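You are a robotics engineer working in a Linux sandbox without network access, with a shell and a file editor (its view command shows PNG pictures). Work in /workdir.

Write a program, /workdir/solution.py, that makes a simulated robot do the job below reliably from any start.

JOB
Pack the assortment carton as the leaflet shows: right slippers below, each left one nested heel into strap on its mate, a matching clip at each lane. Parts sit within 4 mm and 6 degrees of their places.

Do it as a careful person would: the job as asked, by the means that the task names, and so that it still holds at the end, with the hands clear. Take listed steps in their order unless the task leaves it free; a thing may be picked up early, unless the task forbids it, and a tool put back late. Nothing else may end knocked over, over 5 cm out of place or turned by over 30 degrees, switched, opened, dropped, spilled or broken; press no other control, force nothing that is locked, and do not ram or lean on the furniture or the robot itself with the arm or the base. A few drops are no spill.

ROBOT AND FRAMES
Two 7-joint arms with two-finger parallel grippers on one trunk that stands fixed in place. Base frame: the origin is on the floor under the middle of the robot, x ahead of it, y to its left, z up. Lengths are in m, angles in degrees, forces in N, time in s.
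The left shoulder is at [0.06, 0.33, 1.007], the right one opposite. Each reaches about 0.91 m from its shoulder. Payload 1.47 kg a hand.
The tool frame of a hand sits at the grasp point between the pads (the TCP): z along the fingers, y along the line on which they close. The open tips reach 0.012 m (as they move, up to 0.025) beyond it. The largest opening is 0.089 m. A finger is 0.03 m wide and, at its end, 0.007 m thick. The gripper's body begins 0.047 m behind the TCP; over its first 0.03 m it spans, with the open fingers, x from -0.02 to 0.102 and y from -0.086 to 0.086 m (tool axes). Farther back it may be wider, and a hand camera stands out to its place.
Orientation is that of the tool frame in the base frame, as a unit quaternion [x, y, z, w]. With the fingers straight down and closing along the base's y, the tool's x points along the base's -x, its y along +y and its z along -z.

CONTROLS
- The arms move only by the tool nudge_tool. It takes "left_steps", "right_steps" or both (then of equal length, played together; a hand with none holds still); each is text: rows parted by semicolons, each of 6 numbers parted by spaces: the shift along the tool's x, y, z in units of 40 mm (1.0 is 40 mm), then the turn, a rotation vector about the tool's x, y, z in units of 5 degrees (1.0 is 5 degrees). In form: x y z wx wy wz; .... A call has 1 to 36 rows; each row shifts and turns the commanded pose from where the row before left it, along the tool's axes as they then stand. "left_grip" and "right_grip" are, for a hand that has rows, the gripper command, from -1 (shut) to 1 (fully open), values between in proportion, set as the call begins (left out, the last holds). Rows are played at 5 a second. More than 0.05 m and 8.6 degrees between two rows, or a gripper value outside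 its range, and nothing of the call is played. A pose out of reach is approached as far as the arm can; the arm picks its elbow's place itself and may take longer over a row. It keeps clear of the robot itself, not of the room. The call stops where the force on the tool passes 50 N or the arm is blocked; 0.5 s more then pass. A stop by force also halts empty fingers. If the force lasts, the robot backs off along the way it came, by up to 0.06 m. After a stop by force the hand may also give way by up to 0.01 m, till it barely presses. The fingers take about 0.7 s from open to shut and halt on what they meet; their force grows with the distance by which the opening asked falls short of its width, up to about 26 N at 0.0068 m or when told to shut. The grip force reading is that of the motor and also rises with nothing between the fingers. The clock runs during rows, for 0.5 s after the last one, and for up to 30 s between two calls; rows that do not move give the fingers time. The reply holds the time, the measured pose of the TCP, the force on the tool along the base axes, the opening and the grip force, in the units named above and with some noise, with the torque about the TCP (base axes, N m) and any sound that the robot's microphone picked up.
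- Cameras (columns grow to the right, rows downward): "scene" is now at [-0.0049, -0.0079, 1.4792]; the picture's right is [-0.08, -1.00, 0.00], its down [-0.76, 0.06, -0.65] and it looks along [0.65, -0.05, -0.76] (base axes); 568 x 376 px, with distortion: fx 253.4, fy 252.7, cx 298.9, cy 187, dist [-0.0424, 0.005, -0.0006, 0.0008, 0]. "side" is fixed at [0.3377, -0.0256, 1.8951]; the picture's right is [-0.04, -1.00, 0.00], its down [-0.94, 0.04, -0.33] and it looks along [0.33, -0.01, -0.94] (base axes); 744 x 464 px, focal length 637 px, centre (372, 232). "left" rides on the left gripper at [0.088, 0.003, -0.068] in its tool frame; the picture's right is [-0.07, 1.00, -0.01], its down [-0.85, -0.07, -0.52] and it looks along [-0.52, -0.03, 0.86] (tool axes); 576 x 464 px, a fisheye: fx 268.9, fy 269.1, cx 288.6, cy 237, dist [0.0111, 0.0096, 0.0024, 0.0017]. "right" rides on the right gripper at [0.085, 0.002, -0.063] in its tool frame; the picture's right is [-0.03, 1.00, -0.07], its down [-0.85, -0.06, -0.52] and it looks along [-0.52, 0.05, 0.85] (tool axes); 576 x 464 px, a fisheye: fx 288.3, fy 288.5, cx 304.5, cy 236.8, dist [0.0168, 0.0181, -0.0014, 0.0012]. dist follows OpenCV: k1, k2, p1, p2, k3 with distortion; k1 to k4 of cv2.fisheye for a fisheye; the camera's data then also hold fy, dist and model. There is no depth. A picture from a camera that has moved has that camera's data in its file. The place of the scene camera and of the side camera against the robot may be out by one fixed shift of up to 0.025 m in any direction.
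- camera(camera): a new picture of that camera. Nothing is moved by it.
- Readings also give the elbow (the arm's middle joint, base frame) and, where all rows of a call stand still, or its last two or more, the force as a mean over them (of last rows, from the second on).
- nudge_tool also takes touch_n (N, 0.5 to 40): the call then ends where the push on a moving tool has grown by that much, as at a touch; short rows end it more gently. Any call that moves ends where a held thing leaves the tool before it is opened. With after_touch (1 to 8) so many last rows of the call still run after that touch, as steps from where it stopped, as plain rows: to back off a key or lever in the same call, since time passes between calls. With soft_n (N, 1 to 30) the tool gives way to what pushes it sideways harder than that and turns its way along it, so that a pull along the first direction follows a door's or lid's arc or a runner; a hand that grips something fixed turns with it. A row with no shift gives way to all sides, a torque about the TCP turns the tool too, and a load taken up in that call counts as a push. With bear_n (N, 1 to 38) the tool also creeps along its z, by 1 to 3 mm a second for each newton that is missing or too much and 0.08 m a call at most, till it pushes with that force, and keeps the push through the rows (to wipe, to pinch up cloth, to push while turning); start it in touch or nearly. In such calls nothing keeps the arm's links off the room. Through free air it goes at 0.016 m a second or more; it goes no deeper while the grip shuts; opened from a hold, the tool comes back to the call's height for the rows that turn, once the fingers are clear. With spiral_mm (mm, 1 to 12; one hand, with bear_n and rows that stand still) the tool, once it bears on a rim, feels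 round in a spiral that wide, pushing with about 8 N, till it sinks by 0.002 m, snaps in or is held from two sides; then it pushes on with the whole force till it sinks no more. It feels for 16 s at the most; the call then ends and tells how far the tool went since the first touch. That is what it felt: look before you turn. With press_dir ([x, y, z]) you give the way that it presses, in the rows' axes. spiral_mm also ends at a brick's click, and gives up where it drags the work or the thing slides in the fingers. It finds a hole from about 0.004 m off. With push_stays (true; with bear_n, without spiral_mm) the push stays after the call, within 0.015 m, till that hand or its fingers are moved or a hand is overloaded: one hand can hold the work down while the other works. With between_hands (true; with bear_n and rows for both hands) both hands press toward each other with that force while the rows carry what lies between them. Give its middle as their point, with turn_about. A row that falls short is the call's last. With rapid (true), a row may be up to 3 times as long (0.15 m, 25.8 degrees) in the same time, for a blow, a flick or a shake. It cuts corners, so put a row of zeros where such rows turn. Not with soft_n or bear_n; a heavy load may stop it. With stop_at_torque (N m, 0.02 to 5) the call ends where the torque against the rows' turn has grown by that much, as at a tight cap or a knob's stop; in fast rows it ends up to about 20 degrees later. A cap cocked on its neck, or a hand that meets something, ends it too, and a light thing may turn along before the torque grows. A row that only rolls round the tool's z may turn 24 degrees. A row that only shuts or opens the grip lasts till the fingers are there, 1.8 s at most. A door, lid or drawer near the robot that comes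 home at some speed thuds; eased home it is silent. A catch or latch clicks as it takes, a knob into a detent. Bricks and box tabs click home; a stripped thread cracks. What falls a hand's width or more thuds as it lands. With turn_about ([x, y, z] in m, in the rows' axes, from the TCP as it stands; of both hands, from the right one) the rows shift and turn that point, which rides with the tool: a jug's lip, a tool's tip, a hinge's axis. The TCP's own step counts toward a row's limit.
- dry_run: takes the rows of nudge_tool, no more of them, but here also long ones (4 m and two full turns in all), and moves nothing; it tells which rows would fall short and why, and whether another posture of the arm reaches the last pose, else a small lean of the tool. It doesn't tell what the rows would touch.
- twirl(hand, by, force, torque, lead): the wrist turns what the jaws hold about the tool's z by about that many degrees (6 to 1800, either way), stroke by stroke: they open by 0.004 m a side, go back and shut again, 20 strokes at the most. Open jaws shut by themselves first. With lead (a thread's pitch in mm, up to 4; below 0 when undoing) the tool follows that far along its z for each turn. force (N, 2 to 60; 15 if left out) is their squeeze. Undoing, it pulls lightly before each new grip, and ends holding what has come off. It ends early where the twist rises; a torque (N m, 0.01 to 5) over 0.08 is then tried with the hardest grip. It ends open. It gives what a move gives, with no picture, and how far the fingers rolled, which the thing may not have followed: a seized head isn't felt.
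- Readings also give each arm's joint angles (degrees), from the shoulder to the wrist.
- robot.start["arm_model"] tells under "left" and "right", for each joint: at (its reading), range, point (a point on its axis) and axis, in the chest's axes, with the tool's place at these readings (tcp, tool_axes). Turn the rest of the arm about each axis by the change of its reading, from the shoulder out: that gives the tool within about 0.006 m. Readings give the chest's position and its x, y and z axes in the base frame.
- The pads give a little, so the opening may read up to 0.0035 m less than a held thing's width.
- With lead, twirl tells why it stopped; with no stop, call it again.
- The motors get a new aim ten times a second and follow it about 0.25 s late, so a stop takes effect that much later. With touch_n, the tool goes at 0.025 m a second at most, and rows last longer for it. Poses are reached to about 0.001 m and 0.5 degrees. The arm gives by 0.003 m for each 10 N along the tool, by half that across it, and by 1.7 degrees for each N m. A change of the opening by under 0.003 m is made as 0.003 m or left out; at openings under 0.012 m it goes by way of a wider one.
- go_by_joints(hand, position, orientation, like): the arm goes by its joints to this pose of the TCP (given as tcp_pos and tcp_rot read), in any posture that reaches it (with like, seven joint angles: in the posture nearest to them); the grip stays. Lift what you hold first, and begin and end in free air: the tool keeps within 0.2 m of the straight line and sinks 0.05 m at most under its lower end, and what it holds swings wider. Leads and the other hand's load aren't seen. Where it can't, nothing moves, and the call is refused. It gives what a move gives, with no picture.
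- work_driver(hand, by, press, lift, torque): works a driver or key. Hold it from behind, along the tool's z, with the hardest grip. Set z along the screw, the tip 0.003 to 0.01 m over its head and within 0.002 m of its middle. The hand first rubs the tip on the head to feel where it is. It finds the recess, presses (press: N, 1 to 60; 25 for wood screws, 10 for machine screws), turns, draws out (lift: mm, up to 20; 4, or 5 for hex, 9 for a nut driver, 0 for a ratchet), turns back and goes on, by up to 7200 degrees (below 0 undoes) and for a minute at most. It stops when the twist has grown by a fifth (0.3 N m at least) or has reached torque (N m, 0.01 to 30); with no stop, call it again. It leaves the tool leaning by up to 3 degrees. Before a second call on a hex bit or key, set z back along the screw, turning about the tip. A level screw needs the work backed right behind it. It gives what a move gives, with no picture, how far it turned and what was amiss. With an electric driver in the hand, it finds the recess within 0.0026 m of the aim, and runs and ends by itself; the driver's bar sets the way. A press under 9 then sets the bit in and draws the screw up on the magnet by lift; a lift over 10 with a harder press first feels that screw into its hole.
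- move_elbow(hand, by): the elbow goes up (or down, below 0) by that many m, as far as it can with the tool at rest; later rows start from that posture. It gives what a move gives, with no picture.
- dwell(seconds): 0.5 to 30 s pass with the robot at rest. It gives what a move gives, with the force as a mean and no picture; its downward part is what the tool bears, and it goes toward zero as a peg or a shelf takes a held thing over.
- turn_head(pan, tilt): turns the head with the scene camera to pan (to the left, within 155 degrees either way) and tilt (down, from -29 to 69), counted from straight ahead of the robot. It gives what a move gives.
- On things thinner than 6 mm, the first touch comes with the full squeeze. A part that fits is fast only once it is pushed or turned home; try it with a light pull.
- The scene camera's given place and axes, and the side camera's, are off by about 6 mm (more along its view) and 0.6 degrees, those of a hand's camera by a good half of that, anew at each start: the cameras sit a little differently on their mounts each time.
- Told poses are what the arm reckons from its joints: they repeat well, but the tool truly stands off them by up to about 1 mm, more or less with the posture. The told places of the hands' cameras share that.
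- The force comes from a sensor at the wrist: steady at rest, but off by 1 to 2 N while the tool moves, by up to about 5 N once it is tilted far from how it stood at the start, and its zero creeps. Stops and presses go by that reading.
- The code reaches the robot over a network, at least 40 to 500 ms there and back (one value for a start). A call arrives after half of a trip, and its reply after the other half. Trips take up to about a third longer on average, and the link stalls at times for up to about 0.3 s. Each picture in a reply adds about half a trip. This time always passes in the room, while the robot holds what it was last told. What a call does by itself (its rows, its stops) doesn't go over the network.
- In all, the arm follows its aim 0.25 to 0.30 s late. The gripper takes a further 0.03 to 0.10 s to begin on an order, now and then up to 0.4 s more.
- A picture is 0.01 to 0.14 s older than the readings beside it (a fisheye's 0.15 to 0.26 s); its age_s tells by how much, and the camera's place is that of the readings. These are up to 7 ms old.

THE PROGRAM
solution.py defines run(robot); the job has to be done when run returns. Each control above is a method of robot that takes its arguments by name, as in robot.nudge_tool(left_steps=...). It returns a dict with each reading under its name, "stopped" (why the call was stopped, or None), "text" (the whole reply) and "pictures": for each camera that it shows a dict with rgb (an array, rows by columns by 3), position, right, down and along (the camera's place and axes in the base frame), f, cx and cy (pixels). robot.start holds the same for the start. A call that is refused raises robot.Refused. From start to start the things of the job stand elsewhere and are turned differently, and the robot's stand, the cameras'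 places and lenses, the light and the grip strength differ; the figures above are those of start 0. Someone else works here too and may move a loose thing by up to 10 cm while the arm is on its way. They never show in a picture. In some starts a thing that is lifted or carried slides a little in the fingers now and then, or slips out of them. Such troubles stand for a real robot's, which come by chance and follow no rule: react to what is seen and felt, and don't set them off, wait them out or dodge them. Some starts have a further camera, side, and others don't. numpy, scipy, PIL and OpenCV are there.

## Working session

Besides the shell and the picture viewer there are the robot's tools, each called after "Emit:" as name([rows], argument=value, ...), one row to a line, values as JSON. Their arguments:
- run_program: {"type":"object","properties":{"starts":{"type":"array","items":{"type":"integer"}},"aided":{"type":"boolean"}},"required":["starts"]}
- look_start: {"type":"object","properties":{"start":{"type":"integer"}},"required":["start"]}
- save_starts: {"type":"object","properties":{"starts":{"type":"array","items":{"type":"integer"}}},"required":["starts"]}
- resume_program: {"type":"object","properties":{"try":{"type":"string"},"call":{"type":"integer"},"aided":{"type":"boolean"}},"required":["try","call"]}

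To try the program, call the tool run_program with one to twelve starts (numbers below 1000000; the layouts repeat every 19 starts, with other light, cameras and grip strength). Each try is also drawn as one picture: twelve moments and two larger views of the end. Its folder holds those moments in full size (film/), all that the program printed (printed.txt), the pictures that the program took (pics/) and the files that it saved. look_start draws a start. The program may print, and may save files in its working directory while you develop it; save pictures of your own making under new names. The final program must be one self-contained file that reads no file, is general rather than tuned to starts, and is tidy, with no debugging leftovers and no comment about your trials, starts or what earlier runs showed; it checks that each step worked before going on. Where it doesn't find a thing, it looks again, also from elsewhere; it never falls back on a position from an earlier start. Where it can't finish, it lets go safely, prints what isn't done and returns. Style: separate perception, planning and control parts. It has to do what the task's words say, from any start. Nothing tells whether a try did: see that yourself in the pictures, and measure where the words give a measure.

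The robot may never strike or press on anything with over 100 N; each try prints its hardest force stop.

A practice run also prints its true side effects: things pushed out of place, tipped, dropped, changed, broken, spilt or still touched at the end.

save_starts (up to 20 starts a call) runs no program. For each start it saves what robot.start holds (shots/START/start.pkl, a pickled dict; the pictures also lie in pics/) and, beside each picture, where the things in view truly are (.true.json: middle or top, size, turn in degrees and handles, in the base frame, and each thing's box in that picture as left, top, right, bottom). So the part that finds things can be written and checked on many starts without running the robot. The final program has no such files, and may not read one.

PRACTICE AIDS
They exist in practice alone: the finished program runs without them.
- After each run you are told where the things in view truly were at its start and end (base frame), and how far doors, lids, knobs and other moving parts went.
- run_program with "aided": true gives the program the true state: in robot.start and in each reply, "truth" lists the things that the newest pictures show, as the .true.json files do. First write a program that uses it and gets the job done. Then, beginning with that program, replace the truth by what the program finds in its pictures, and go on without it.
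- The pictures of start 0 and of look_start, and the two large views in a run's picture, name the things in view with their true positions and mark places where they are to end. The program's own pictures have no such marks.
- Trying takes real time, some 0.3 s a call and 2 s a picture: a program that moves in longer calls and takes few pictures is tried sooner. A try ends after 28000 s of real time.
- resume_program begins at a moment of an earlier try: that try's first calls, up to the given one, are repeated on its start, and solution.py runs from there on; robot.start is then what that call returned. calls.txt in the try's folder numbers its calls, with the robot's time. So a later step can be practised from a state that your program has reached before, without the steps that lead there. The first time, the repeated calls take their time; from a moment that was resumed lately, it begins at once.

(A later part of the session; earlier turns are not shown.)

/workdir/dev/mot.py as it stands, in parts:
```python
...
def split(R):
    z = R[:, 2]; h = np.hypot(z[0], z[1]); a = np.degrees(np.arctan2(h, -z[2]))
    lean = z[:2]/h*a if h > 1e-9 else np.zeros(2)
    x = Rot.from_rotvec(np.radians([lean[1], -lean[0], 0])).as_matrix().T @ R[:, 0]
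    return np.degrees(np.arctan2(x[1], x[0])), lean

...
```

Emit:
run_program(starts=[181,182,183,184,185,186,187,188,189,190])

```text
start 181: the program ran to its end; ended at 1549 s after 616 calls; force stops 0; side effects: none; picture: runs/041_start181/film.png
truly, at the start (base frame, m): slotted end piece middle [0.682, -0.271, 0.756], turned 3.0 degrees; slotted end piece middle [0.69, -0.313, 0.756], turned -2.0 degrees; card divider middle [0.715, 0.186, 0.767], turned 164.0 degrees; card divider middle [0.708, 0.16, 0.767], turned 164.0 degrees; card divider middle [0.7, 0.135, 0.767], turned 164.0 degrees; small pink right-foot slipper middle [0.601, 0.36, 0.756], turned 1.0 degrees; small pink left-foot slipper middle [0.795, 0.278, 0.756], turned -174.0 degrees; pink size clip middle [0.725, -0.363, 0.746], turned -179.0 degrees; small green right-foot slipper middle [0.911, -0.447, 0.756], turned 0.0 degrees; small green left-foot slipper middle [0.761, -0.473, 0.756], turned 5.0 degrees; green size clip middle [0.668, -0.396, 0.746], turned 24.0 degrees; small blue right-foot slipper middle [0.878, 0.287, 0.756], turned -180.0 degrees; small blue left-foot slipper middle [0.545, -0.516, 0.756], turned 7.0 degrees; blue size clip middle [0.605, -0.363, 0.746], turned -36.0 degrees; small white right-foot slipper middle [0.649, -0.509, 0.756], turned -24.0 degrees; small white left-foot slipper middle [0.674, 0.313, 0.756], turned -16.0 degrees
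truly, at the end (base frame, m): slotted end piece middle [0.832, -0.084, 0.76], turned -94.0 degrees; slotted end piece middle [0.575, -0.067, 0.76], turned 86.0 degrees; card divider middle [0.709, -0.002, 0.766], turned 176.0 degrees; card divider middle [0.703, -0.075, 0.766], turned 176.0 degrees; card divider middle [0.697, -0.148, 0.766], turned 176.0 degrees; small pink right-foot slipper middle [0.742, 0.033, 0.76], turned -93.0 degrees; small pink left-foot slipper middle [0.678, 0.035, 0.777], turned 86.0 degrees; pink size clip middle [0.573, 0.045, 0.798], turned -94.0 degrees; small green right-foot slipper middle [0.74, -0.042, 0.76], turned -93.0 degrees; small green left-foot slipper middle [0.674, -0.037, 0.777], turned 86.0 degrees; green size clip middle [0.568, -0.029, 0.798], turned 86.0 degrees; small blue right-foot slipper middle [0.733, -0.112, 0.76], turned -92.0 degrees; small blue left-foot slipper middle [0.67, -0.111, 0.777], turned 86.0 degrees; blue size clip middle [0.564, -0.1, 0.798], turned 86.0 degrees; small white right-foot slipper middle [0.727, -0.187, 0.76], turned -94.0 degrees; small white left-foot slipper middle [0.664, -0.182, 0.777], turned 85.0 degrees
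The carton is packed.

start 182: the program ran to its end; ended at 1617 s after 693 calls; force stops 0; side effects: none; picture: runs/041_start182/film.png
truly, at the start (base frame, m): slotted end piece middle [0.647, -0.258, 0.755], turned 2.0 degrees; slotted end piece middle [0.628, -0.315, 0.755], turned 8.0 degrees; card divider middle [0.714, 0.197, 0.76], turned -174.0 degrees; card divider middle [0.715, 0.151, 0.765], turned -174.0 degrees; card divider middle [0.731, 0.109, 0.76], turned -172.0 degrees; small pink right-foot slipper middle [0.582, 0.363, 0.755], turned 8.0 degrees; small pink left-foot slipper middle [0.773, -0.46, 0.755], turned -9.0 degrees; pink size clip middle [0.709, -0.402, 0.745], turned -13.0 degrees; small green right-foot slipper middle [0.883, 0.26, 0.755], turned -180.0 degrees; small green left-foot slipper middle [0.515, -0.452, 0.755], turned -8.0 degrees; green size clip middle [0.653, -0.395, 0.745], turned -12.0 degrees; small blue right-foot slipper middle [0.915, -0.463, 0.755], turned -35.0 degrees; small blue left-foot slipper middle [0.77, 0.28, 0.755], turned 172.0 degrees; blue size clip middle [0.838, -0.374, 0.745], turned 15.0 degrees; small white right-foot slipper middle [0.624, -0.497, 0.755], turned -6.0 degrees; small white left-foot slipper middle [0.667, 0.325, 0.755], turned -1.0 degrees
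truly, at the end (base frame, m): slotted end piece middle [0.812, -0.081, 0.758], turned -94.0 degrees; slotted end piece middle [0.561, -0.063, 0.758], turned 86.0 degrees; card divider middle [0.692, -0.001, 0.764], turned 176.0 degrees; card divider middle [0.686, -0.072, 0.764], turned 176.0 degrees; card divider middle [0.681, -0.143, 0.764], turned 176.0 degrees; small pink right-foot slipper middle [0.725, 0.031, 0.758], turned -92.0 degrees; small pink left-foot slipper middle [0.664, 0.038, 0.775], turned 84.0 degrees; pink size clip middle [0.559, 0.045, 0.796], turned 86.0 degrees; small green right-foot slipper middle [0.722, -0.039, 0.758], turned -94.0 degrees; small green left-foot slipper middle [0.659, -0.035, 0.775], turned 86.0 degrees; green size clip middle [0.554, -0.027, 0.796], turned 86.0 degrees; small blue right-foot slipper middle [0.717, -0.111, 0.758], turned -94.0 degrees; small blue left-foot slipper middle [0.654, -0.105, 0.775], turned 86.0 degrees; blue size clip middle [0.549, -0.097, 0.796], turned 86.0 degrees; small white right-foot slipper middle [0.713, -0.182, 0.758], turned -94.0 degrees; small white left-foot slipper middle [0.648, -0.177, 0.775], turned 84.0 degrees
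The carton is packed.

start 183: the program ran to its end; ended at 1683 s after 686 calls; force stops 0; side effects: none; picture: runs/041_start183/film.png
truly, at the start (base frame, m): slotted end piece middle [0.687, -0.179, 0.766], turned 5.0 degrees; slotted end piece middle [0.727, -0.216, 0.766], turned 1.0 degrees; card divider middle [0.633, 0.277, 0.776], turned -180.0 degrees; card divider middle [0.654, 0.251, 0.776], turned -180.0 degrees; card divider middle [0.654, 0.225, 0.776], turned -180.0 degrees; small pink right-foot slipper middle [0.59, -0.376, 0.766], turned -179.0 degrees; small pink left-foot slipper middle [0.542, 0.436, 0.766], turned -149.0 degrees; pink size clip middle [0.892, -0.185, 0.756], turned -2.0 degrees; small green right-foot slipper middle [0.891, -0.332, 0.766], turned 6.0 degrees; small green left-foot slipper middle [0.834, 0.454, 0.766], turned -165.0 degrees; green size clip middle [0.622, -0.28, 0.756], turned -5.0 degrees; small blue right-foot slipper middle [0.675, -0.378, 0.766], turned -171.0 degrees; small blue left-foot slipper middle [0.774, -0.369, 0.766], turned 3.0 degrees; blue size clip middle [0.731, -0.273, 0.756], turned -25.0 degrees; small white right-foot slipper middle [0.641, 0.41, 0.766], turned 178.0 degrees; small white left-foot slipper middle [0.747, 0.416, 0.766], turned -180.0 degrees
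truly, at the end (base frame, m): slotted end piece middle [0.83, 0.049, 0.77], turned -86.0 degrees; slotted end piece middle [0.575, 0.034, 0.77], turned 94.0 degrees; card divider middle [0.698, 0.113, 0.776], turned -176.0 degrees; card divider middle [0.703, 0.041, 0.776], turned -176.0 degrees; card divider middle [0.707, -0.031, 0.776], turned -176.0 degrees; small pink right-foot slipper middle [0.726, 0.15, 0.77], turned -88.0 degrees; small pink left-foot slipper middle [0.665, 0.147, 0.787], turned 93.0 degrees; pink size clip middle [0.559, 0.142, 0.808], turned 93.0 degrees; small green right-foot slipper middle [0.733, 0.079, 0.77], turned -86.0 degrees; small green left-foot slipper middle [0.67, 0.077, 0.787], turned 93.0 degrees; green size clip middle [0.563, 0.07, 0.808], turned 93.0 degrees; small blue right-foot slipper middle [0.736, 0.007, 0.77], turned -85.0 degrees; small blue left-foot slipper middle [0.674, 0.003, 0.787], turned 93.0 degrees; blue size clip middle [0.568, -0.003, 0.808], turned 94.0 degrees; small white right-foot slipper middle [0.74, -0.067, 0.77], turned -87.0 degrees; small white left-foot slipper middle [0.677, -0.07, 0.787], turned 93.0 degrees
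The carton is packed.

start 184: the program ran to its end; ended at 1388 s after 619 calls; force stops 0; side effects: none; picture: runs/041_start184/film.png
truly, at the start (base frame, m): slotted end piece middle [0.652, -0.333, 0.758], turned -6.0 degrees; slotted end piece middle [0.604, -0.391, 0.758], turned -10.0 degrees; card divider middle [0.736, 0.124, 0.769], turned 174.0 degrees; card divider middle [0.733, 0.096, 0.769], turned 174.0 degrees; card divider middle [0.73, 0.069, 0.769], turned 174.0 degrees; small pink right-foot slipper middle [0.613, 0.289, 0.758], turned -1.0 degrees; small pink left-foot slipper middle [0.483, -0.551, 0.758], turned 160.0 degrees; pink size clip middle [0.717, -0.488, 0.747], turned 2.0 degrees; small green right-foot slipper middle [0.577, -0.567, 0.758], turned 6.0 degrees; small green left-foot slipper middle [0.655, -0.588, 0.758], turned 1.0 degrees; green size clip middle [0.522, -0.415, 0.747], turned -20.0 degrees; small blue right-foot slipper middle [0.91, 0.262, 0.758], turned 153.0 degrees; small blue left-foot slipper middle [0.784, 0.228, 0.758], turned -12.0 degrees; blue size clip middle [0.766, -0.473, 0.747], turned -6.0 degrees; small white right-foot slipper middle [0.896, -0.485, 0.758], turned -32.0 degrees; small white left-foot slipper middle [0.701, 0.244, 0.758], turned 3.0 degrees
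truly, at the end (base frame, m): slotted end piece middle [0.811, -0.164, 0.762], turned -99.0 degrees; slotted end piece middle [0.545, -0.123, 0.762], turned 81.0 degrees; card divider middle [0.69, -0.068, 0.768], turned 171.0 degrees; card divider middle [0.679, -0.143, 0.768], turned 171.0 degrees; card divider middle [0.668, -0.219, 0.768], turned 171.0 degrees; small pink right-foot slipper middle [0.728, -0.037, 0.762], turned -98.0 degrees; small pink left-foot slipper middle [0.664, -0.025, 0.779], turned 81.0 degrees; pink size clip middle [0.553, -0.008, 0.801], turned 81.0 degrees; small green right-foot slipper middle [0.717, -0.112, 0.762], turned -97.0 degrees; small green left-foot slipper middle [0.652, -0.101, 0.779], turned 81.0 degrees; green size clip middle [0.541, -0.083, 0.801], turned 81.0 degrees; small blue right-foot slipper middle [0.703, -0.186, 0.762], turned -98.0 degrees; small blue left-foot slipper middle [0.639, -0.175, 0.779], turned 80.0 degrees; blue size clip middle [0.53, -0.16, 0.801], turned 81.0 degrees; small white right-foot slipper middle [0.692, -0.263, 0.762], turned -99.0 degrees; small white left-foot slipper middle [0.63, -0.252, 0.779], turned 81.0 degrees
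The carton is packed.

start 185: the program ran to its end; ended at 1326 s after 655 calls; force stops 0; side effects: none; picture: runs/041_start185/film.png
truly, at the start (base frame, m): slotted end piece middle [0.676, -0.231, 0.769], turned -6.0 degrees; slotted end piece middle [0.656, -0.273, 0.769], turned -6.0 degrees; card divider middle [0.661, 0.24, 0.779], turned 167.0 degrees; card divider middle [0.655, 0.214, 0.779], turned 167.0 degrees; card divider middle [0.658, 0.167, 0.775], turned 171.0 degrees; small pink right-foot slipper middle [0.57, 0.393, 0.769], turned -25.0 degrees; small pink left-foot slipper middle [0.616, -0.437, 0.769], turned 167.0 degrees; pink size clip middle [0.801, -0.317, 0.758], turned 10.0 degrees; small green right-foot slipper middle [0.857, -0.429, 0.769], turned -18.0 degrees; small green left-foot slipper middle [0.724, -0.421, 0.769], turned 166.0 degrees; green size clip middle [0.566, -0.363, 0.758], turned 0.0 degrees; small blue right-foot slipper middle [0.661, 0.353, 0.769], turned 169.0 degrees; small blue left-foot slipper middle [0.527, -0.475, 0.769], turned 2.0 degrees; blue size clip middle [0.691, -0.322, 0.758], turned 16.0 degrees; small white right-foot slipper middle [0.905, 0.334, 0.769], turned 139.0 degrees; small white left-foot slipper middle [0.753, 0.335, 0.769], turned 9.0 degrees
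truly, at the end (base frame, m): slotted end piece middle [0.822, -0.034, 0.773], turned -92.0 degrees; slotted end piece middle [0.56, -0.026, 0.773], turned 88.0 degrees; card divider middle [0.693, 0.044, 0.778], turned 178.0 degrees; card divider middle [0.691, -0.03, 0.778], turned 178.0 degrees; card divider middle [0.688, -0.104, 0.778], turned 178.0 degrees; small pink right-foot slipper middle [0.726, 0.079, 0.773], turned -91.0 degrees; small pink left-foot slipper middle [0.66, 0.082, 0.79], turned 87.0 degrees; pink size clip middle [0.553, 0.086, 0.811], turned 89.0 degrees; small green right-foot slipper middle [0.726, 0.005, 0.773], turned -91.0 degrees; small green left-foot slipper middle [0.659, 0.008, 0.79], turned 88.0 degrees; green size clip middle [0.551, 0.011, 0.811], turned 89.0 degrees; small blue right-foot slipper middle [0.722, -0.069, 0.773], turned -90.0 degrees; small blue left-foot slipper middle [0.657, -0.069, 0.79], turned 87.0 degrees; blue size clip middle [0.549, -0.064, 0.811], turned 88.0 degrees; small white right-foot slipper middle [0.719, -0.144, 0.773], turned -92.0 degrees; small white left-foot slipper middle [0.655, -0.143, 0.79], turned 87.0 degrees
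The carton is packed.

start 186: the program ran to its end; ended at 1386 s after 631 calls; force stops 0; side effects: none; picture: runs/041_start186/film.png
truly, at the start (base frame, m): slotted end piece middle [0.675, -0.281, 0.768], turned -12.0 degrees; slotted end piece middle [0.692, -0.319, 0.768], turned -11.0 degrees; card divider middle [0.697, 0.184, 0.779], turned 172.0 degrees; card divider middle [0.693, 0.157, 0.779], turned 172.0 degrees; card divider middle [0.668, 0.114, 0.774], turned 170.0 degrees; small pink right-foot slipper middle [0.68, 0.311, 0.768], turned 178.0 degrees; small pink left-foot slipper middle [0.725, -0.504, 0.768], turned -10.0 degrees; pink size clip middle [0.65, -0.346, 0.757], turned 8.0 degrees; small green right-foot slipper middle [0.6, 0.303, 0.768], turned 2.0 degrees; small green left-foot slipper middle [0.768, 0.315, 0.768], turned -178.0 degrees; green size clip middle [0.691, -0.366, 0.757], turned 23.0 degrees; small blue right-foot slipper middle [0.629, -0.454, 0.768], turned -17.0 degrees; small blue left-foot slipper middle [0.532, -0.463, 0.768], turned 2.0 degrees; blue size clip middle [0.588, -0.366, 0.757], turned 175.0 degrees; small white right-foot slipper middle [0.873, -0.497, 0.768], turned 19.0 degrees; small white left-foot slipper middle [0.89, 0.31, 0.768], turned -25.0 degrees
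truly, at the end (base frame, m): slotted end piece middle [0.832, -0.087, 0.772], turned -94.0 degrees; slotted end piece middle [0.562, -0.069, 0.772], turned 86.0 degrees; card divider middle [0.703, -0.001, 0.778], turned 176.0 degrees; card divider middle [0.698, -0.078, 0.778], turned 176.0 degrees; card divider middle [0.693, -0.154, 0.778], turned 176.0 degrees; small pink right-foot slipper middle [0.737, 0.035, 0.772], turned -91.0 degrees; small pink left-foot slipper middle [0.674, 0.04, 0.79], turned 86.0 degrees; pink size clip middle [0.56, 0.047, 0.812], turned 86.0 degrees; small green right-foot slipper middle [0.734, -0.039, 0.772], turned -93.0 degrees; small green left-foot slipper middle [0.666, -0.037, 0.79], turned 86.0 degrees; green size clip middle [0.555, -0.03, 0.812], turned 86.0 degrees; small blue right-foot slipper middle [0.728, -0.117, 0.772], turned -94.0 degrees; small blue left-foot slipper middle [0.663, -0.113, 0.79], turned 87.0 degrees; blue size clip middle [0.55, -0.107, 0.812], turned -93.0 degrees; small white right-foot slipper middle [0.724, -0.194, 0.772], turned -93.0 degrees; small white left-foot slipper middle [0.657, -0.19, 0.79], turned 86.0 degrees
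The carton is packed.

start 187: the program ran to its end; ended at 1234 s after 555 calls; force stops 0; side effects: none; picture: runs/041_start187/film.png
truly, at the start (base frame, m): slotted end piece middle [0.692, -0.284, 0.766], turned -10.0 degrees; slotted end piece middle [0.664, -0.318, 0.766], turned -9.0 degrees; card divider middle [0.688, 0.154, 0.777], turned 169.0 degrees; card divider middle [0.682, 0.127, 0.777], turned 169.0 degrees; card divider middle [0.677, 0.1, 0.777], turned 169.0 degrees; small pink right-foot slipper middle [0.603, 0.343, 0.766], turned 12.0 degrees; small pink left-foot slipper middle [0.513, -0.52, 0.766], turned 172.0 degrees; pink size clip middle [0.691, -0.383, 0.756], turned 41.0 degrees; small green right-foot slipper middle [0.883, -0.495, 0.766], turned -11.0 degrees; small green left-foot slipper middle [0.687, 0.291, 0.766], turned -7.0 degrees; green size clip middle [0.869, -0.36, 0.756], turned -139.0 degrees; small blue right-foot slipper middle [0.9, 0.263, 0.766], turned 179.0 degrees; small blue left-foot slipper middle [0.684, -0.537, 0.766], turned 171.0 degrees; blue size clip middle [0.763, -0.375, 0.756], turned -172.0 degrees; small white right-foot slipper middle [0.618, -0.467, 0.766], turned -10.0 degrees; small white left-foot slipper middle [0.797, 0.28, 0.766], turned -163.0 degrees
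truly, at the end (base frame, m): slotted end piece middle [0.824, -0.106, 0.77], turned -96.0 degrees; slotted end piece middle [0.559, -0.079, 0.77], turned 84.0 degrees; card divider middle [0.7, -0.017, 0.776], turned 174.0 degrees; card divider middle [0.691, -0.092, 0.776], turned 174.0 degrees; card divider middle [0.683, -0.167, 0.776], turned 174.0 degrees; small pink right-foot slipper middle [0.736, 0.016, 0.77], turned -93.0 degrees; small pink left-foot slipper middle [0.672, 0.024, 0.788], turned 83.0 degrees; pink size clip middle [0.561, 0.036, 0.809], turned 84.0 degrees; small green right-foot slipper middle [0.729, -0.058, 0.77], turned -94.0 degrees; small green left-foot slipper middle [0.662, -0.051, 0.788], turned 82.0 degrees; green size clip middle [0.554, -0.039, 0.809], turned -96.0 degrees; small blue right-foot slipper middle [0.719, -0.133, 0.77], turned -96.0 degrees; small blue left-foot slipper middle [0.655, -0.125, 0.788], turned 84.0 degrees; blue size clip middle [0.546, -0.113, 0.809], turned -96.0 degrees; small white right-foot slipper middle [0.713, -0.208, 0.77], turned -97.0 degrees; small white left-foot slipper middle [0.646, -0.203, 0.788], turned 84.0 degrees
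The carton is packed.

start 188: the program ran to its end; ended at 1545 s after 708 calls; force stops 0; side effects: none; picture: runs/041_start188/film.png
truly, at the start (base frame, m): slotted end piece middle [0.683, -0.298, 0.758], turned -5.0 degrees; slotted end piece middle [0.682, -0.341, 0.758], turned -2.0 degrees; card divider middle [0.711, 0.133, 0.768], turned 167.0 degrees; card divider middle [0.705, 0.108, 0.768], turned 167.0 degrees; card divider middle [0.699, 0.082, 0.768], turned 167.0 degrees; small pink right-foot slipper middle [0.625, -0.524, 0.758], turned 162.0 degrees; small pink left-foot slipper middle [0.842, 0.273, 0.758], turned 6.0 degrees; pink size clip middle [0.573, -0.397, 0.747], turned 175.0 degrees; small green right-foot slipper middle [0.93, 0.251, 0.758], turned 14.0 degrees; small green left-foot slipper middle [0.524, -0.501, 0.758], turned 7.0 degrees; green size clip middle [0.676, -0.407, 0.747], turned 159.0 degrees; small blue right-foot slipper middle [0.608, 0.266, 0.758], turned -5.0 degrees; small blue left-foot slipper middle [0.714, -0.555, 0.758], turned -178.0 degrees; blue size clip middle [0.631, -0.383, 0.747], turned 171.0 degrees; small white right-foot slipper middle [0.886, -0.467, 0.758], turned -27.0 degrees; small white left-foot slipper middle [0.729, 0.257, 0.758], turned 14.0 degrees
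truly, at the end (base frame, m): slotted end piece middle [0.838, -0.125, 0.762], turned -98.0 degrees; slotted end piece middle [0.584, -0.09, 0.762], turned 82.0 degrees; card divider middle [0.721, -0.035, 0.767], turned 172.0 degrees; card divider middle [0.711, -0.107, 0.767], turned 172.0 degrees; card divider middle [0.701, -0.179, 0.767], turned 172.0 degrees; small pink right-foot slipper middle [0.755, -0.003, 0.762], turned -97.0 degrees; small pink left-foot slipper middle [0.695, 0.006, 0.779], turned 82.0 degrees; pink size clip middle [0.589, 0.021, 0.799], turned -98.0 degrees; small green right-foot slipper middle [0.747, -0.075, 0.762], turned -94.0 degrees; small green left-foot slipper middle [0.684, -0.066, 0.779], turned 82.0 degrees; green size clip middle [0.58, -0.053, 0.799], turned -98.0 degrees; small blue right-foot slipper middle [0.737, -0.148, 0.762], turned -98.0 degrees; small blue left-foot slipper middle [0.674, -0.139, 0.779], turned 82.0 degrees; blue size clip middle [0.57, -0.125, 0.799], turned -98.0 degrees; small white right-foot slipper middle [0.727, -0.22, 0.762], turned -98.0 degrees; small white left-foot slipper middle [0.664, -0.209, 0.779], turned 81.0 degrees
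The carton is packed.

start 189: the program ran to its end; ended at 1647 s after 725 calls; force stops 0; side effects: none; picture: runs/041_start189/film.png
truly, at the start (base frame, m): slotted end piece middle [0.721, -0.26, 0.758], turned -2.0 degrees; slotted end piece middle [0.647, -0.308, 0.758], turned -6.0 degrees; card divider middle [0.72, 0.181, 0.769], turned 169.0 degrees; card divider middle [0.715, 0.155, 0.769], turned 169.0 degrees; card divider middle [0.71, 0.129, 0.769], turned 169.0 degrees; small pink right-foot slipper middle [0.705, -0.496, 0.758], turned -176.0 degrees; small pink left-foot slipper middle [0.621, -0.444, 0.758], turned 174.0 degrees; pink size clip middle [0.534, -0.227, 0.748], turned -179.0 degrees; small green right-foot slipper middle [0.579, 0.302, 0.758], turned 9.0 degrees; small green left-foot slipper middle [0.786, 0.289, 0.758], turned 155.0 degrees; green size clip middle [0.73, -0.366, 0.748], turned -9.0 degrees; small blue right-foot slipper middle [0.52, -0.498, 0.758], turned 10.0 degrees; small blue left-foot slipper middle [0.667, 0.304, 0.758], turned 168.0 degrees; blue size clip middle [0.562, -0.337, 0.748], turned 158.0 degrees; small white right-foot slipper middle [0.917, -0.412, 0.758], turned -46.0 degrees; small white left-foot slipper middle [0.92, 0.292, 0.758], turned -6.0 degrees
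truly, at the end (base frame, m): slotted end piece middle [0.812, -0.08, 0.762], turned -95.0 degrees; slotted end piece middle [0.553, -0.055, 0.762], turned 85.0 degrees; card divider middle [0.691, 0.006, 0.768], turned 175.0 degrees; card divider middle [0.684, -0.067, 0.768], turned 175.0 degrees; card divider middle [0.677, -0.14, 0.768], turned 175.0 degrees; small pink right-foot slipper middle [0.724, 0.039, 0.762], turned -95.0 degrees; small pink left-foot slipper middle [0.663, 0.045, 0.779], turned 85.0 degrees; pink size clip middle [0.555, 0.057, 0.8], turned 85.0 degrees; small green right-foot slipper middle [0.717, -0.035, 0.762], turned -95.0 degrees; small green left-foot slipper middle [0.653, -0.027, 0.779], turned 84.0 degrees; green size clip middle [0.548, -0.017, 0.8], turned 85.0 degrees; small blue right-foot slipper middle [0.711, -0.107, 0.762], turned -95.0 degrees; small blue left-foot slipper middle [0.646, -0.1, 0.779], turned 84.0 degrees; blue size clip middle [0.541, -0.091, 0.8], turned -95.0 degrees; small white right-foot slipper middle [0.705, -0.18, 0.762], turned -94.0 degrees; small white left-foot slipper middle [0.642, -0.174, 0.779], turned 85.0 degrees
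The carton is packed.

start 190: the program ran to its end; ended at 2862 s after 955 calls; force stops 0; side effects: none; picture: runs/041_start190/film.png
truly, at the start (base frame, m): slotted end piece middle [0.682, -0.245, 0.759], turned -1.0 degrees; slotted end piece middle [0.679, -0.291, 0.759], turned 3.0 degrees; card divider middle [0.717, 0.208, 0.77], turned 170.0 degrees; card divider middle [0.712, 0.182, 0.77], turned 170.0 degrees; card divider middle [0.707, 0.156, 0.77], turned 170.0 degrees; small pink right-foot slipper middle [0.841, 0.352, 0.759], turned 7.0 degrees; small pink left-foot slipper middle [0.743, 0.322, 0.759], turned 169.0 degrees; pink size clip middle [0.712, -0.343, 0.749], turned 15.0 degrees; small green right-foot slipper middle [0.831, -0.468, 0.759], turned 14.0 degrees; small green left-foot slipper middle [0.665, 0.34, 0.759], turned -1.0 degrees; green size clip middle [0.519, -0.34, 0.749], turned -4.0 degrees; small blue right-foot slipper middle [0.723, -0.505, 0.759], turned 178.0 degrees; small blue left-foot slipper middle [0.567, 0.353, 0.759], turned -17.0 degrees; blue size clip middle [0.767, -0.336, 0.749], turned 2.0 degrees; small white right-foot slipper middle [0.633, -0.444, 0.759], turned -12.0 degrees; small white left-foot slipper middle [0.538, -0.449, 0.759], turned -23.0 degrees
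truly, at the end (base frame, m): slotted end piece middle [0.816, -0.053, 0.763], turned -91.0 degrees; slotted end piece middle [0.559, -0.046, 0.763], turned 88.0 degrees; card divider middle [0.689, 0.024, 0.769], turned 178.0 degrees; card divider middle [0.687, -0.05, 0.769], turned 178.0 degrees; card divider middle [0.687, -0.123, 0.769], turned 178.0 degrees; small pink right-foot slipper middle [0.723, 0.059, 0.763], turned -87.0 degrees; small pink left-foot slipper middle [0.661, 0.061, 0.78], turned 88.0 degrees; pink size clip middle [0.553, 0.066, 0.801], turned 88.0 degrees; small green right-foot slipper middle [0.715, -0.018, 0.763], turned -85.0 degrees; small green left-foot slipper middle [0.648, -0.016, 0.78], turned 83.0 degrees; green size clip middle [0.551, -0.01, 0.801], turned 88.0 degrees; small blue right-foot slipper middle [0.721, -0.087, 0.763], turned -91.0 degrees; small blue left-foot slipper middle [0.656, -0.085, 0.78], turned 88.0 degrees; blue size clip middle [0.549, -0.082, 0.801], turned 88.0 degrees; small white right-foot slipper middle [0.719, -0.16, 0.763], turned -91.0 degrees; small white left-foot slipper middle [0.653, -0.16, 0.78], turned 88.0 degrees
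Stopped: the right slipper of lane 2 could not be brought into its place.
Not in place: right slipper of lane 2, left slipper of lane 2.
```

```bash
cd /workdir; ls runs/041_start190 runs/041_start190/film; ls runs/041_start190/pics | wc -l; ls runs/041_start190/pics | tail -5; cat runs/041_start190/printed.txt; head -c 600 runs/041_start190/calls.txt; cat resume; df -h . | tail -1
```

```text
runs/041_start190:
calls.txt
film
film.png
pics
printed.txt
solution.py

runs/041_start190/film:
00_0s.png
01_57s.png
02_123s.png
03_257s.png
04_398s.png
05_614s.png
06_893s.png
07_1106s.png
08_1398s.png
09_1864s.png
10_2337s.png
11_2862s.png
538
992_right.png
994_right.json
994_right.png
996_right.json
996_right.png
Stopped: the right slipper of lane 2 could not be brought into its place.
Not in place: right slipper of lane 2, left slipper of lane 2.
1 1.1 s dwell
2 1.3 s camera
3 2.5 s dwell
4 2.7 s camera
5 6.6 s go_by_joints
6 7.8 s dwell
7 11.1 s go_by_joints
8 12.3 s dwell
9 17.4 s nudge_tool
10 17.6 s camera
11 20.8 s nudge_tool
12 20.9 s camera
13 24.5 s nudge_tool
14 24.7 s camera
15 26.7 s nudge_tool
16 26.9 s camera
17 30.1 s nudge_tool
18 30.2 s camera
19 33.4 s nudge_tool
20 33.6 s camera
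21 44.6 s nudge_tool
22 45.7 s dwell
23 49.8 s nudge_tool
24 50.0 s camera
25 53.2 s nudge_tool
26 53.4 s camera
27 57.0 s nudge_tool
28 57.1 s camera
29 59.1 s nudge_tool
30 59.3 s camera
31 62.5 s nudge_tool
32 62.6 s camera
33 65.8 s nudge_#!/bin/bash
# ./resume runs/013_start17 172 [extra.py]  -> solution.py that goes on from that snapshot (extra may redefine test(P))
cd /workdir
python - "$1" "$2" > /tmp/res.py <<'PY'
import pickle, sys, base64
S = pickle.load(open(sys.argv[1] + '/state.pkl', 'rb'))['snaps']; n = int(sys.argv[2])
k = max(k for k in S if k <= n)
if sys.argv[1] < 'runs/026': t = S[k]['tints']; S[k]['tints'] = .75*t + .25*t.mean(0) + (-.03, .04)
print('import base64\nSNAP = pickle.loads(base64.b64decode(%r)); STATE["n"] = %d' % (base64.b64encode(pickle.dumps(S[k])), n))
PY
./build dev "/tmp/res.py dev/thaw.py $3"
/dev/vda        252G   13G   69G  16% /
```

View /workdir/runs/041_start190/film.png

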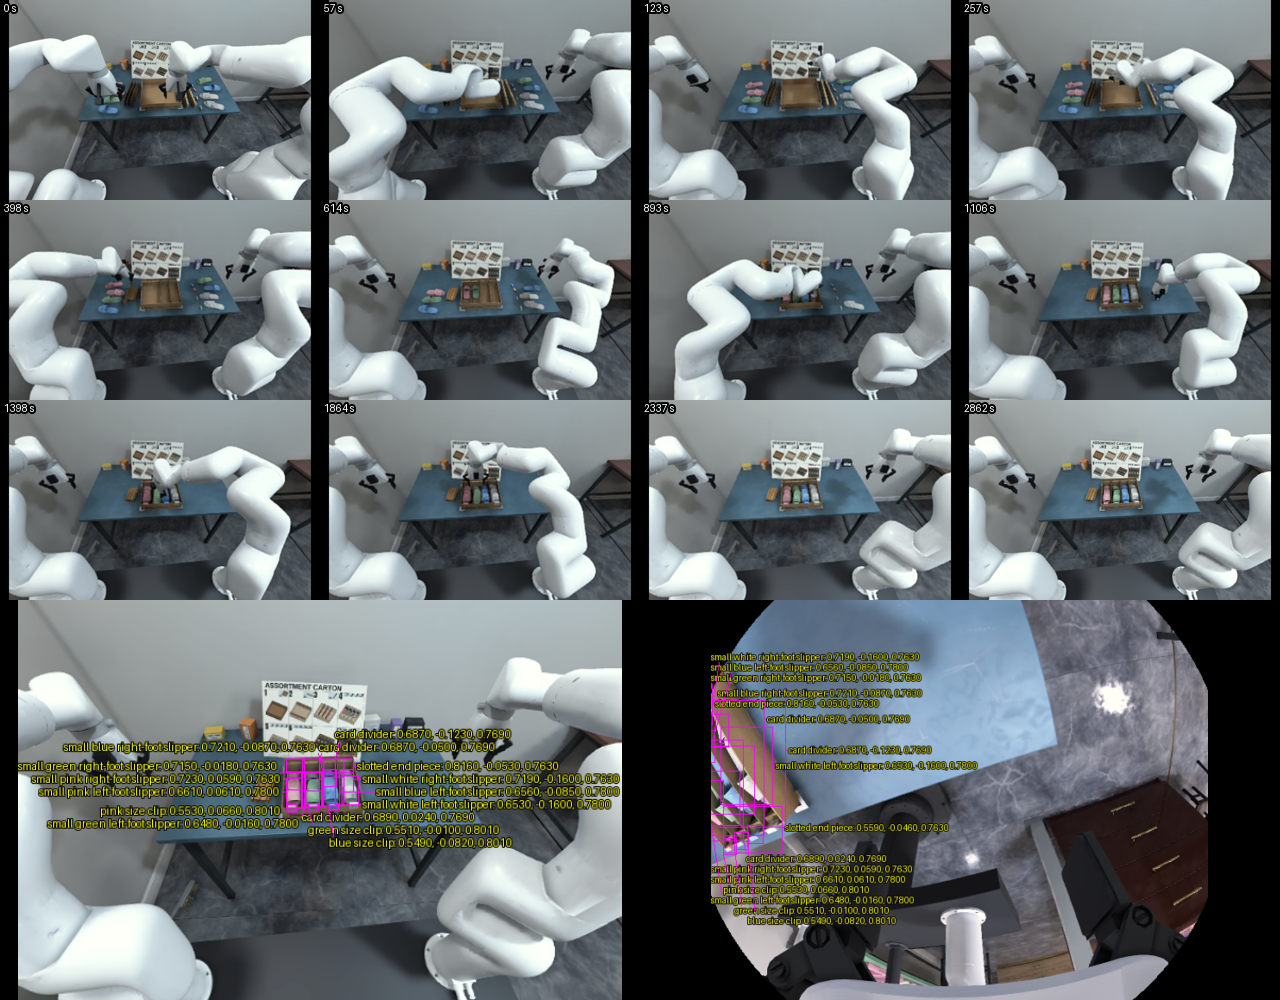

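```bash
cd /workdir; cat > dev/judge.py <<'E'
"""stdin: lines 'start: x y yaw; ...' (mm) in the order of the reply: 2 pieces, 3 dividers, (right, left, clip) x3, right, left"""
import sys, numpy as np
def wrap(a,p): return (a+p/2)%p-p/2
N='P P D D D Rp Lp Cp Rg Lg Cg Rb Lb Cb Rw Lw'.split()
for line in sys.stdin:
    if ':' not in line: continue
    s,r=line.split(':'); A=np.array([[float(v) for v in t.split()] for t in r.split(';')])
    W=np.array([(129.1,0),(-129.1,0),(0,73.4),(0,0),(0,-73.4)]+[(x,(1.5-l)*73.4) for l in range(4) for x in (31.4,-31.4,-138.4)][:-1])
    if A[0,0]<A[1,0]: W[[0,1]]=W[[1,0]]
    W[2:5]=W[2:5][np.argsort(np.argsort(-A[2:5,1]))]
    a=A[:,0]+1j*A[:,1]; w=W[:,0]+1j*W[:,1]
    k=(a[0]-a[1])/(w[0]-w[1]); c=a[:5].mean(); yaw=np.degrees(np.angle(k))
    e=(a-c)/(k/abs(k))-w*abs(k); ya=wrap(A[:,2]-yaw,90)
    i,j=abs(e).argmax(),abs(ya).argmax()
    print(s,'scale %.3f yaw %.1f'%(abs(k),yaw),'worst %s %.1f mm (%.1f %.1f)'%(N[i],abs(e[i]),e[i].real,e[i].imag),'| %s %.1f deg'%(N[j],ya[j]),'OK' if abs(e).max()<4 and abs(ya).max()<6 else 'FAIL')
E
python dev/judge.py <<'E'
181: 832 -84 -94;575 -67 86;709 -2 176;703 -75 176;697 -148 176;742 33 -93;678 35 86;573 45 -94;740 -42 -93;674 -37 86;568 -29 86;733 -112 -92;670 -111 86;564 -100 86;727 -187 -94;664 -182 85
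182: 812 -81 -94;561 -63 86;692 -1 176;686 -72 176;681 -143 176;725 31 -92;664 38 84;559 45 86;722 -39 -94;659 -35 86;554 -27 86;717 -111 -94;654 -105 86;549 -97 86;713 -182 -94;648 -177 84
183: 830 49 -86;575 34 94;698 113 -176;703 41 -176;707 -31 -176;726 150 -88;665 147 93;559 142 93;733 79 -86;670 77 93;563 70 93;736 7 -85;674 3 93;568 -3 94;740 -67 -87;677 -70 93
184: 811 -164 -99;545 -123 81;690 -68 171;679 -143 171;668 -219 171;728 -37 -98;664 -25 81;553 -8 81;717 -112 -97;652 -101 81;541 -83 81;703 -186 -98;639 -175 80;530 -160 81;692 -263 -99;630 -252 81
185: 822 -34 -92;560 -26 88;693 44 178;691 -30 178;688 -104 178;726 79 -91;660 82 87;553 86 89;726 5 -91;659 8 88;551 11 89;722 -69 -90;657 -69 87;549 -64 88;719 -144 -92;655 -143 87
186: 832 -87 -94;562 -69 86;703 -1 176;698 -78 176;693 -154 176;737 35 -91;674 40 86;560 47 86;734 -39 -93;666 -37 86;555 -30 86;728 -117 -94;663 -113 87;550 -107 -93;724 -194 -93;657 -190 86
187: 824 -106 -96;559 -79 84;700 -17 174;691 -92 174;683 -167 174;736 16 -93;672 24 83;561 36 84;729 -58 -94;662 -51 82;554 -39 -96;719 -133 -96;655 -125 84;546 -113 -96;713 -208 -97;646 -203 84
188: 838 -125 -98;584 -90 82;721 -35 172;711 -107 172;701 -179 172;755 -3 -97;695 6 82;589 21 -98;747 -75 -94;684 -66 82;580 -53 -98;737 -148 -98;674 -139 82;570 -125 -98;727 -220 -98;664 -209 81
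189: 812 -80 -95;553 -55 85;691 6 175;684 -67 175;677 -140 175;724 39 -95;663 45 85;555 57 85;717 -35 -95;653 -27 84;548 -17 85;711 -107 -95;646 -100 84;541 -91 -95;705 -180 -94;642 -174 85
190: 816 -53 -91;559 -46 88;689 24 178;687 -50 178;687 -123 178;723 59 -87;661 61 88;553 66 88;715 -18 -85;648 -16 83;551 -10 88;721 -87 -91;656 -85 88;549 -82 88;719 -160 -91;653 -160 88
E
cd runs/041_start190; awk '{printf "%s:%d%s ", $1,$2,substr($4,1,1)}' calls.txt | cut -d' ' -f520-960 | tr ' ' '\n' | grep -v 'n$' | tr '\n' ' '; ls pics | grep png | sort -n | tail -150 | sed 's/.png//;s/_right/r/;s/_left/l/' | tr '\n' ' '
```

```text
181 scale 0.998 yaw -3.8 worst Rg 3.4 mm (3.2 -1.1) | Rb 1.8 deg OK
182 scale 0.975 yaw -4.1 worst Rw 3.8 mm (3.8 -0.5) | Rp 2.1 deg OK
183 scale 0.989 yaw 3.4 worst Rp 2.1 mm (-1.3 -1.7) | Rb 1.6 deg OK
184 scale 1.042 yaw -8.8 worst Rb 2.1 mm (-2.1 -0.1) | Rg 1.8 deg OK
185 scale 1.015 yaw -1.7 worst Lb 2.8 mm (-0.7 -2.8) | Rb 1.7 deg OK
186 scale 1.048 yaw -3.8 worst Rg 2.8 mm (0.8 2.7) | Rp 2.8 deg OK
187 scale 1.032 yaw -5.8 worst Cb 2.4 mm (0.2 2.4) | Rp 2.8 deg OK
188 scale 0.993 yaw -7.8 worst Lw 2.5 mm (-1.5 2.1) | Rg 3.8 deg OK
189 scale 1.008 yaw -5.5 worst Lb 2.5 mm (-2.4 0.7) | Rw 1.5 deg OK
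190 scale 0.996 yaw -1.6 worst Lg 10.1 mm (-9.2 -4.0) | Rg 6.6 deg FAIL
520:1115c 522:1121c 524:1125c 527:1140c 529:1145c 531:1151c 533:1157c 535:1170c 540:1183c 546:1198c 548:1200c 550:1203c 552:1206c 554:1212d 556:1217c 558:1220c 559:1224g 560:1225d 562:1230g 563:1231d 565:1239c 571:1253d 580:1272c 582:1274c 584:1278c 586:1284c 588:1287c 590:1309c 592:1313c 594:1317c 596:1321c 598:1357c 604:1367c 606:1373c 608:1376c 610:1397c 612:1401c 614:1406c 616:1409c 618:1446c 624:1456c 626:1461c 628:1465c 630:1485d 631:1486g 632:1487d 634:1492c 636:1495c 638:1500c 640:1503c 642:1529d 643:1530g 644:1531d 646:1552d 647:1552c 653:1563c 655:1569c 657:1572c 659:1592g 660:1594d 662:1598c 664:1602c 666:1606c 668:1610c 670:1634g 671:1635d 673:1654c 679:1664c 681:1669c 683:1673c 685:1694g 686:1695d 688:1699c 690:1703c 692:1708c 694:1712c 696:1736g 697:1737d 699:1757c 705:1769c 707:1774c 709:1778c 711:1797d 712:1799g 713:1800d 715:1804c 717:1808c 719:1813c 721:1817c 723:1842g 724:1843d 726:1864c 732:1874c 734:1880c 736:1883c 738:1904g 739:1905d 741:1910d 742:1911c 744:1915c 746:1920c 748:1923c 750:1949g 751:1950d 753:1971d 754:1971c 760:1981c 762:1986c 764:1990c 766:2011g 767:2012d 769:2017d 770:2017c 772:2021c 774:2026c 776:2030c 778:2055g 779:2056d 781:2077c 783:2083c 785:2086c 787:2092c 789:2113c 791:2117c 793:2122c 795:2126c 797:2161c 799:2166c 801:2171c 803:2175c 805:2197c 807:2201c 809:2206c 811:2210c 813:2236g 814:2237d 816:2258c 822:2269c 824:2274c 826:2278c 828:2300c 830:2304c 832:2308c 834:2312c 836:2339g 837:2340d 839:2362d 840:2362c 846:2373c 848:2378c 850:2383c 852:2404c 854:2409c 856:2413c 858:2417c 860:2444g 861:2445d 863:2467c 869:2478c 871:2482c 873:2487c 875:2508c 877:2512c 879:2517c 881:2521c 883:2547g 884:2548d 886:2568c 892:2580c 894:2585c 896:2589c 898:2610c 900:2615c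 902:2619c 904:2623c 906:2650d 907:2652g 908:2653d 910:2674c 916:2685c 918:2690c 920:2694c 922:2716c 924:2720c 926:2725c 928:2729c 930:2755g 931:2756d 933:2778d 934:2778c 942:2794c 944:2799c 946:2803c 948:2824c 950:2829c 952:2833c 954:2837c  549r 554r 560r 562r 564r 573r 575r 577r 580r 582r 584r 586r 589r 594r 600r 602r 604r 606r 610l 612l 620r 635r 637r 639r 641r 643r 646r 648r 650r 652r 654r 660r 662r 664r 667r 669r 671r 673r 675r 681r 683r 685r 692r 694r 696r 698r 705r 712r 714r 716r 721r 723r 725r 727r 733r 739r 741r 743r 748r 750r 752r 754r 760r 766r 768r 770r 776r 778r 780r 782r 788r 794r 796r 798r 804r 806r 808r 810r 817r 823r 825r 827r 833r 835r 837r 839r 845r 847r 849r 851r 853r 855r 857r 859r 861r 863r 865r 867r 870r 872r 874r 876r 881r 887r 889r 891r 893r 895r 897r 899r 906r 912r 914r 916r 918r 920r 922r 924r 930r 936r 938r 940r 942r 944r 946r 948r 953r 959r 961r 963r 966r 968r 970r 972r 978r 984r 986r 988r 990r 992r 994r 996r 1003r 1011r 1013r 1015r 1017r 1019r 1021r 1023r 
```

```bash
cd /workdir; cat > dev/mont.py <<'E'
import sys, glob, cv2, numpy as np
d='/workdir/runs/'+sys.argv[1]+'/pics/'; I=[]
for n in sys.argv[2:]:
    f=glob.glob(d+'%03d_*.png'%int(n))[0]; im=cv2.imread(f); cv2.putText(im,n,(5,25),0,0.8,(0,255,255),2); I.append(im)
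while len(I)%3: I.append(I[0]*0)
cv2.imwrite('/workdir/v/a.png',np.vstack([np.hstack(I[i:i+3]) for i in range(0,len(I),3)]))
E
python dev/mont.py 041_start190 610 612 620 635 637 641 654 660 662
```

```text
(no output)
```

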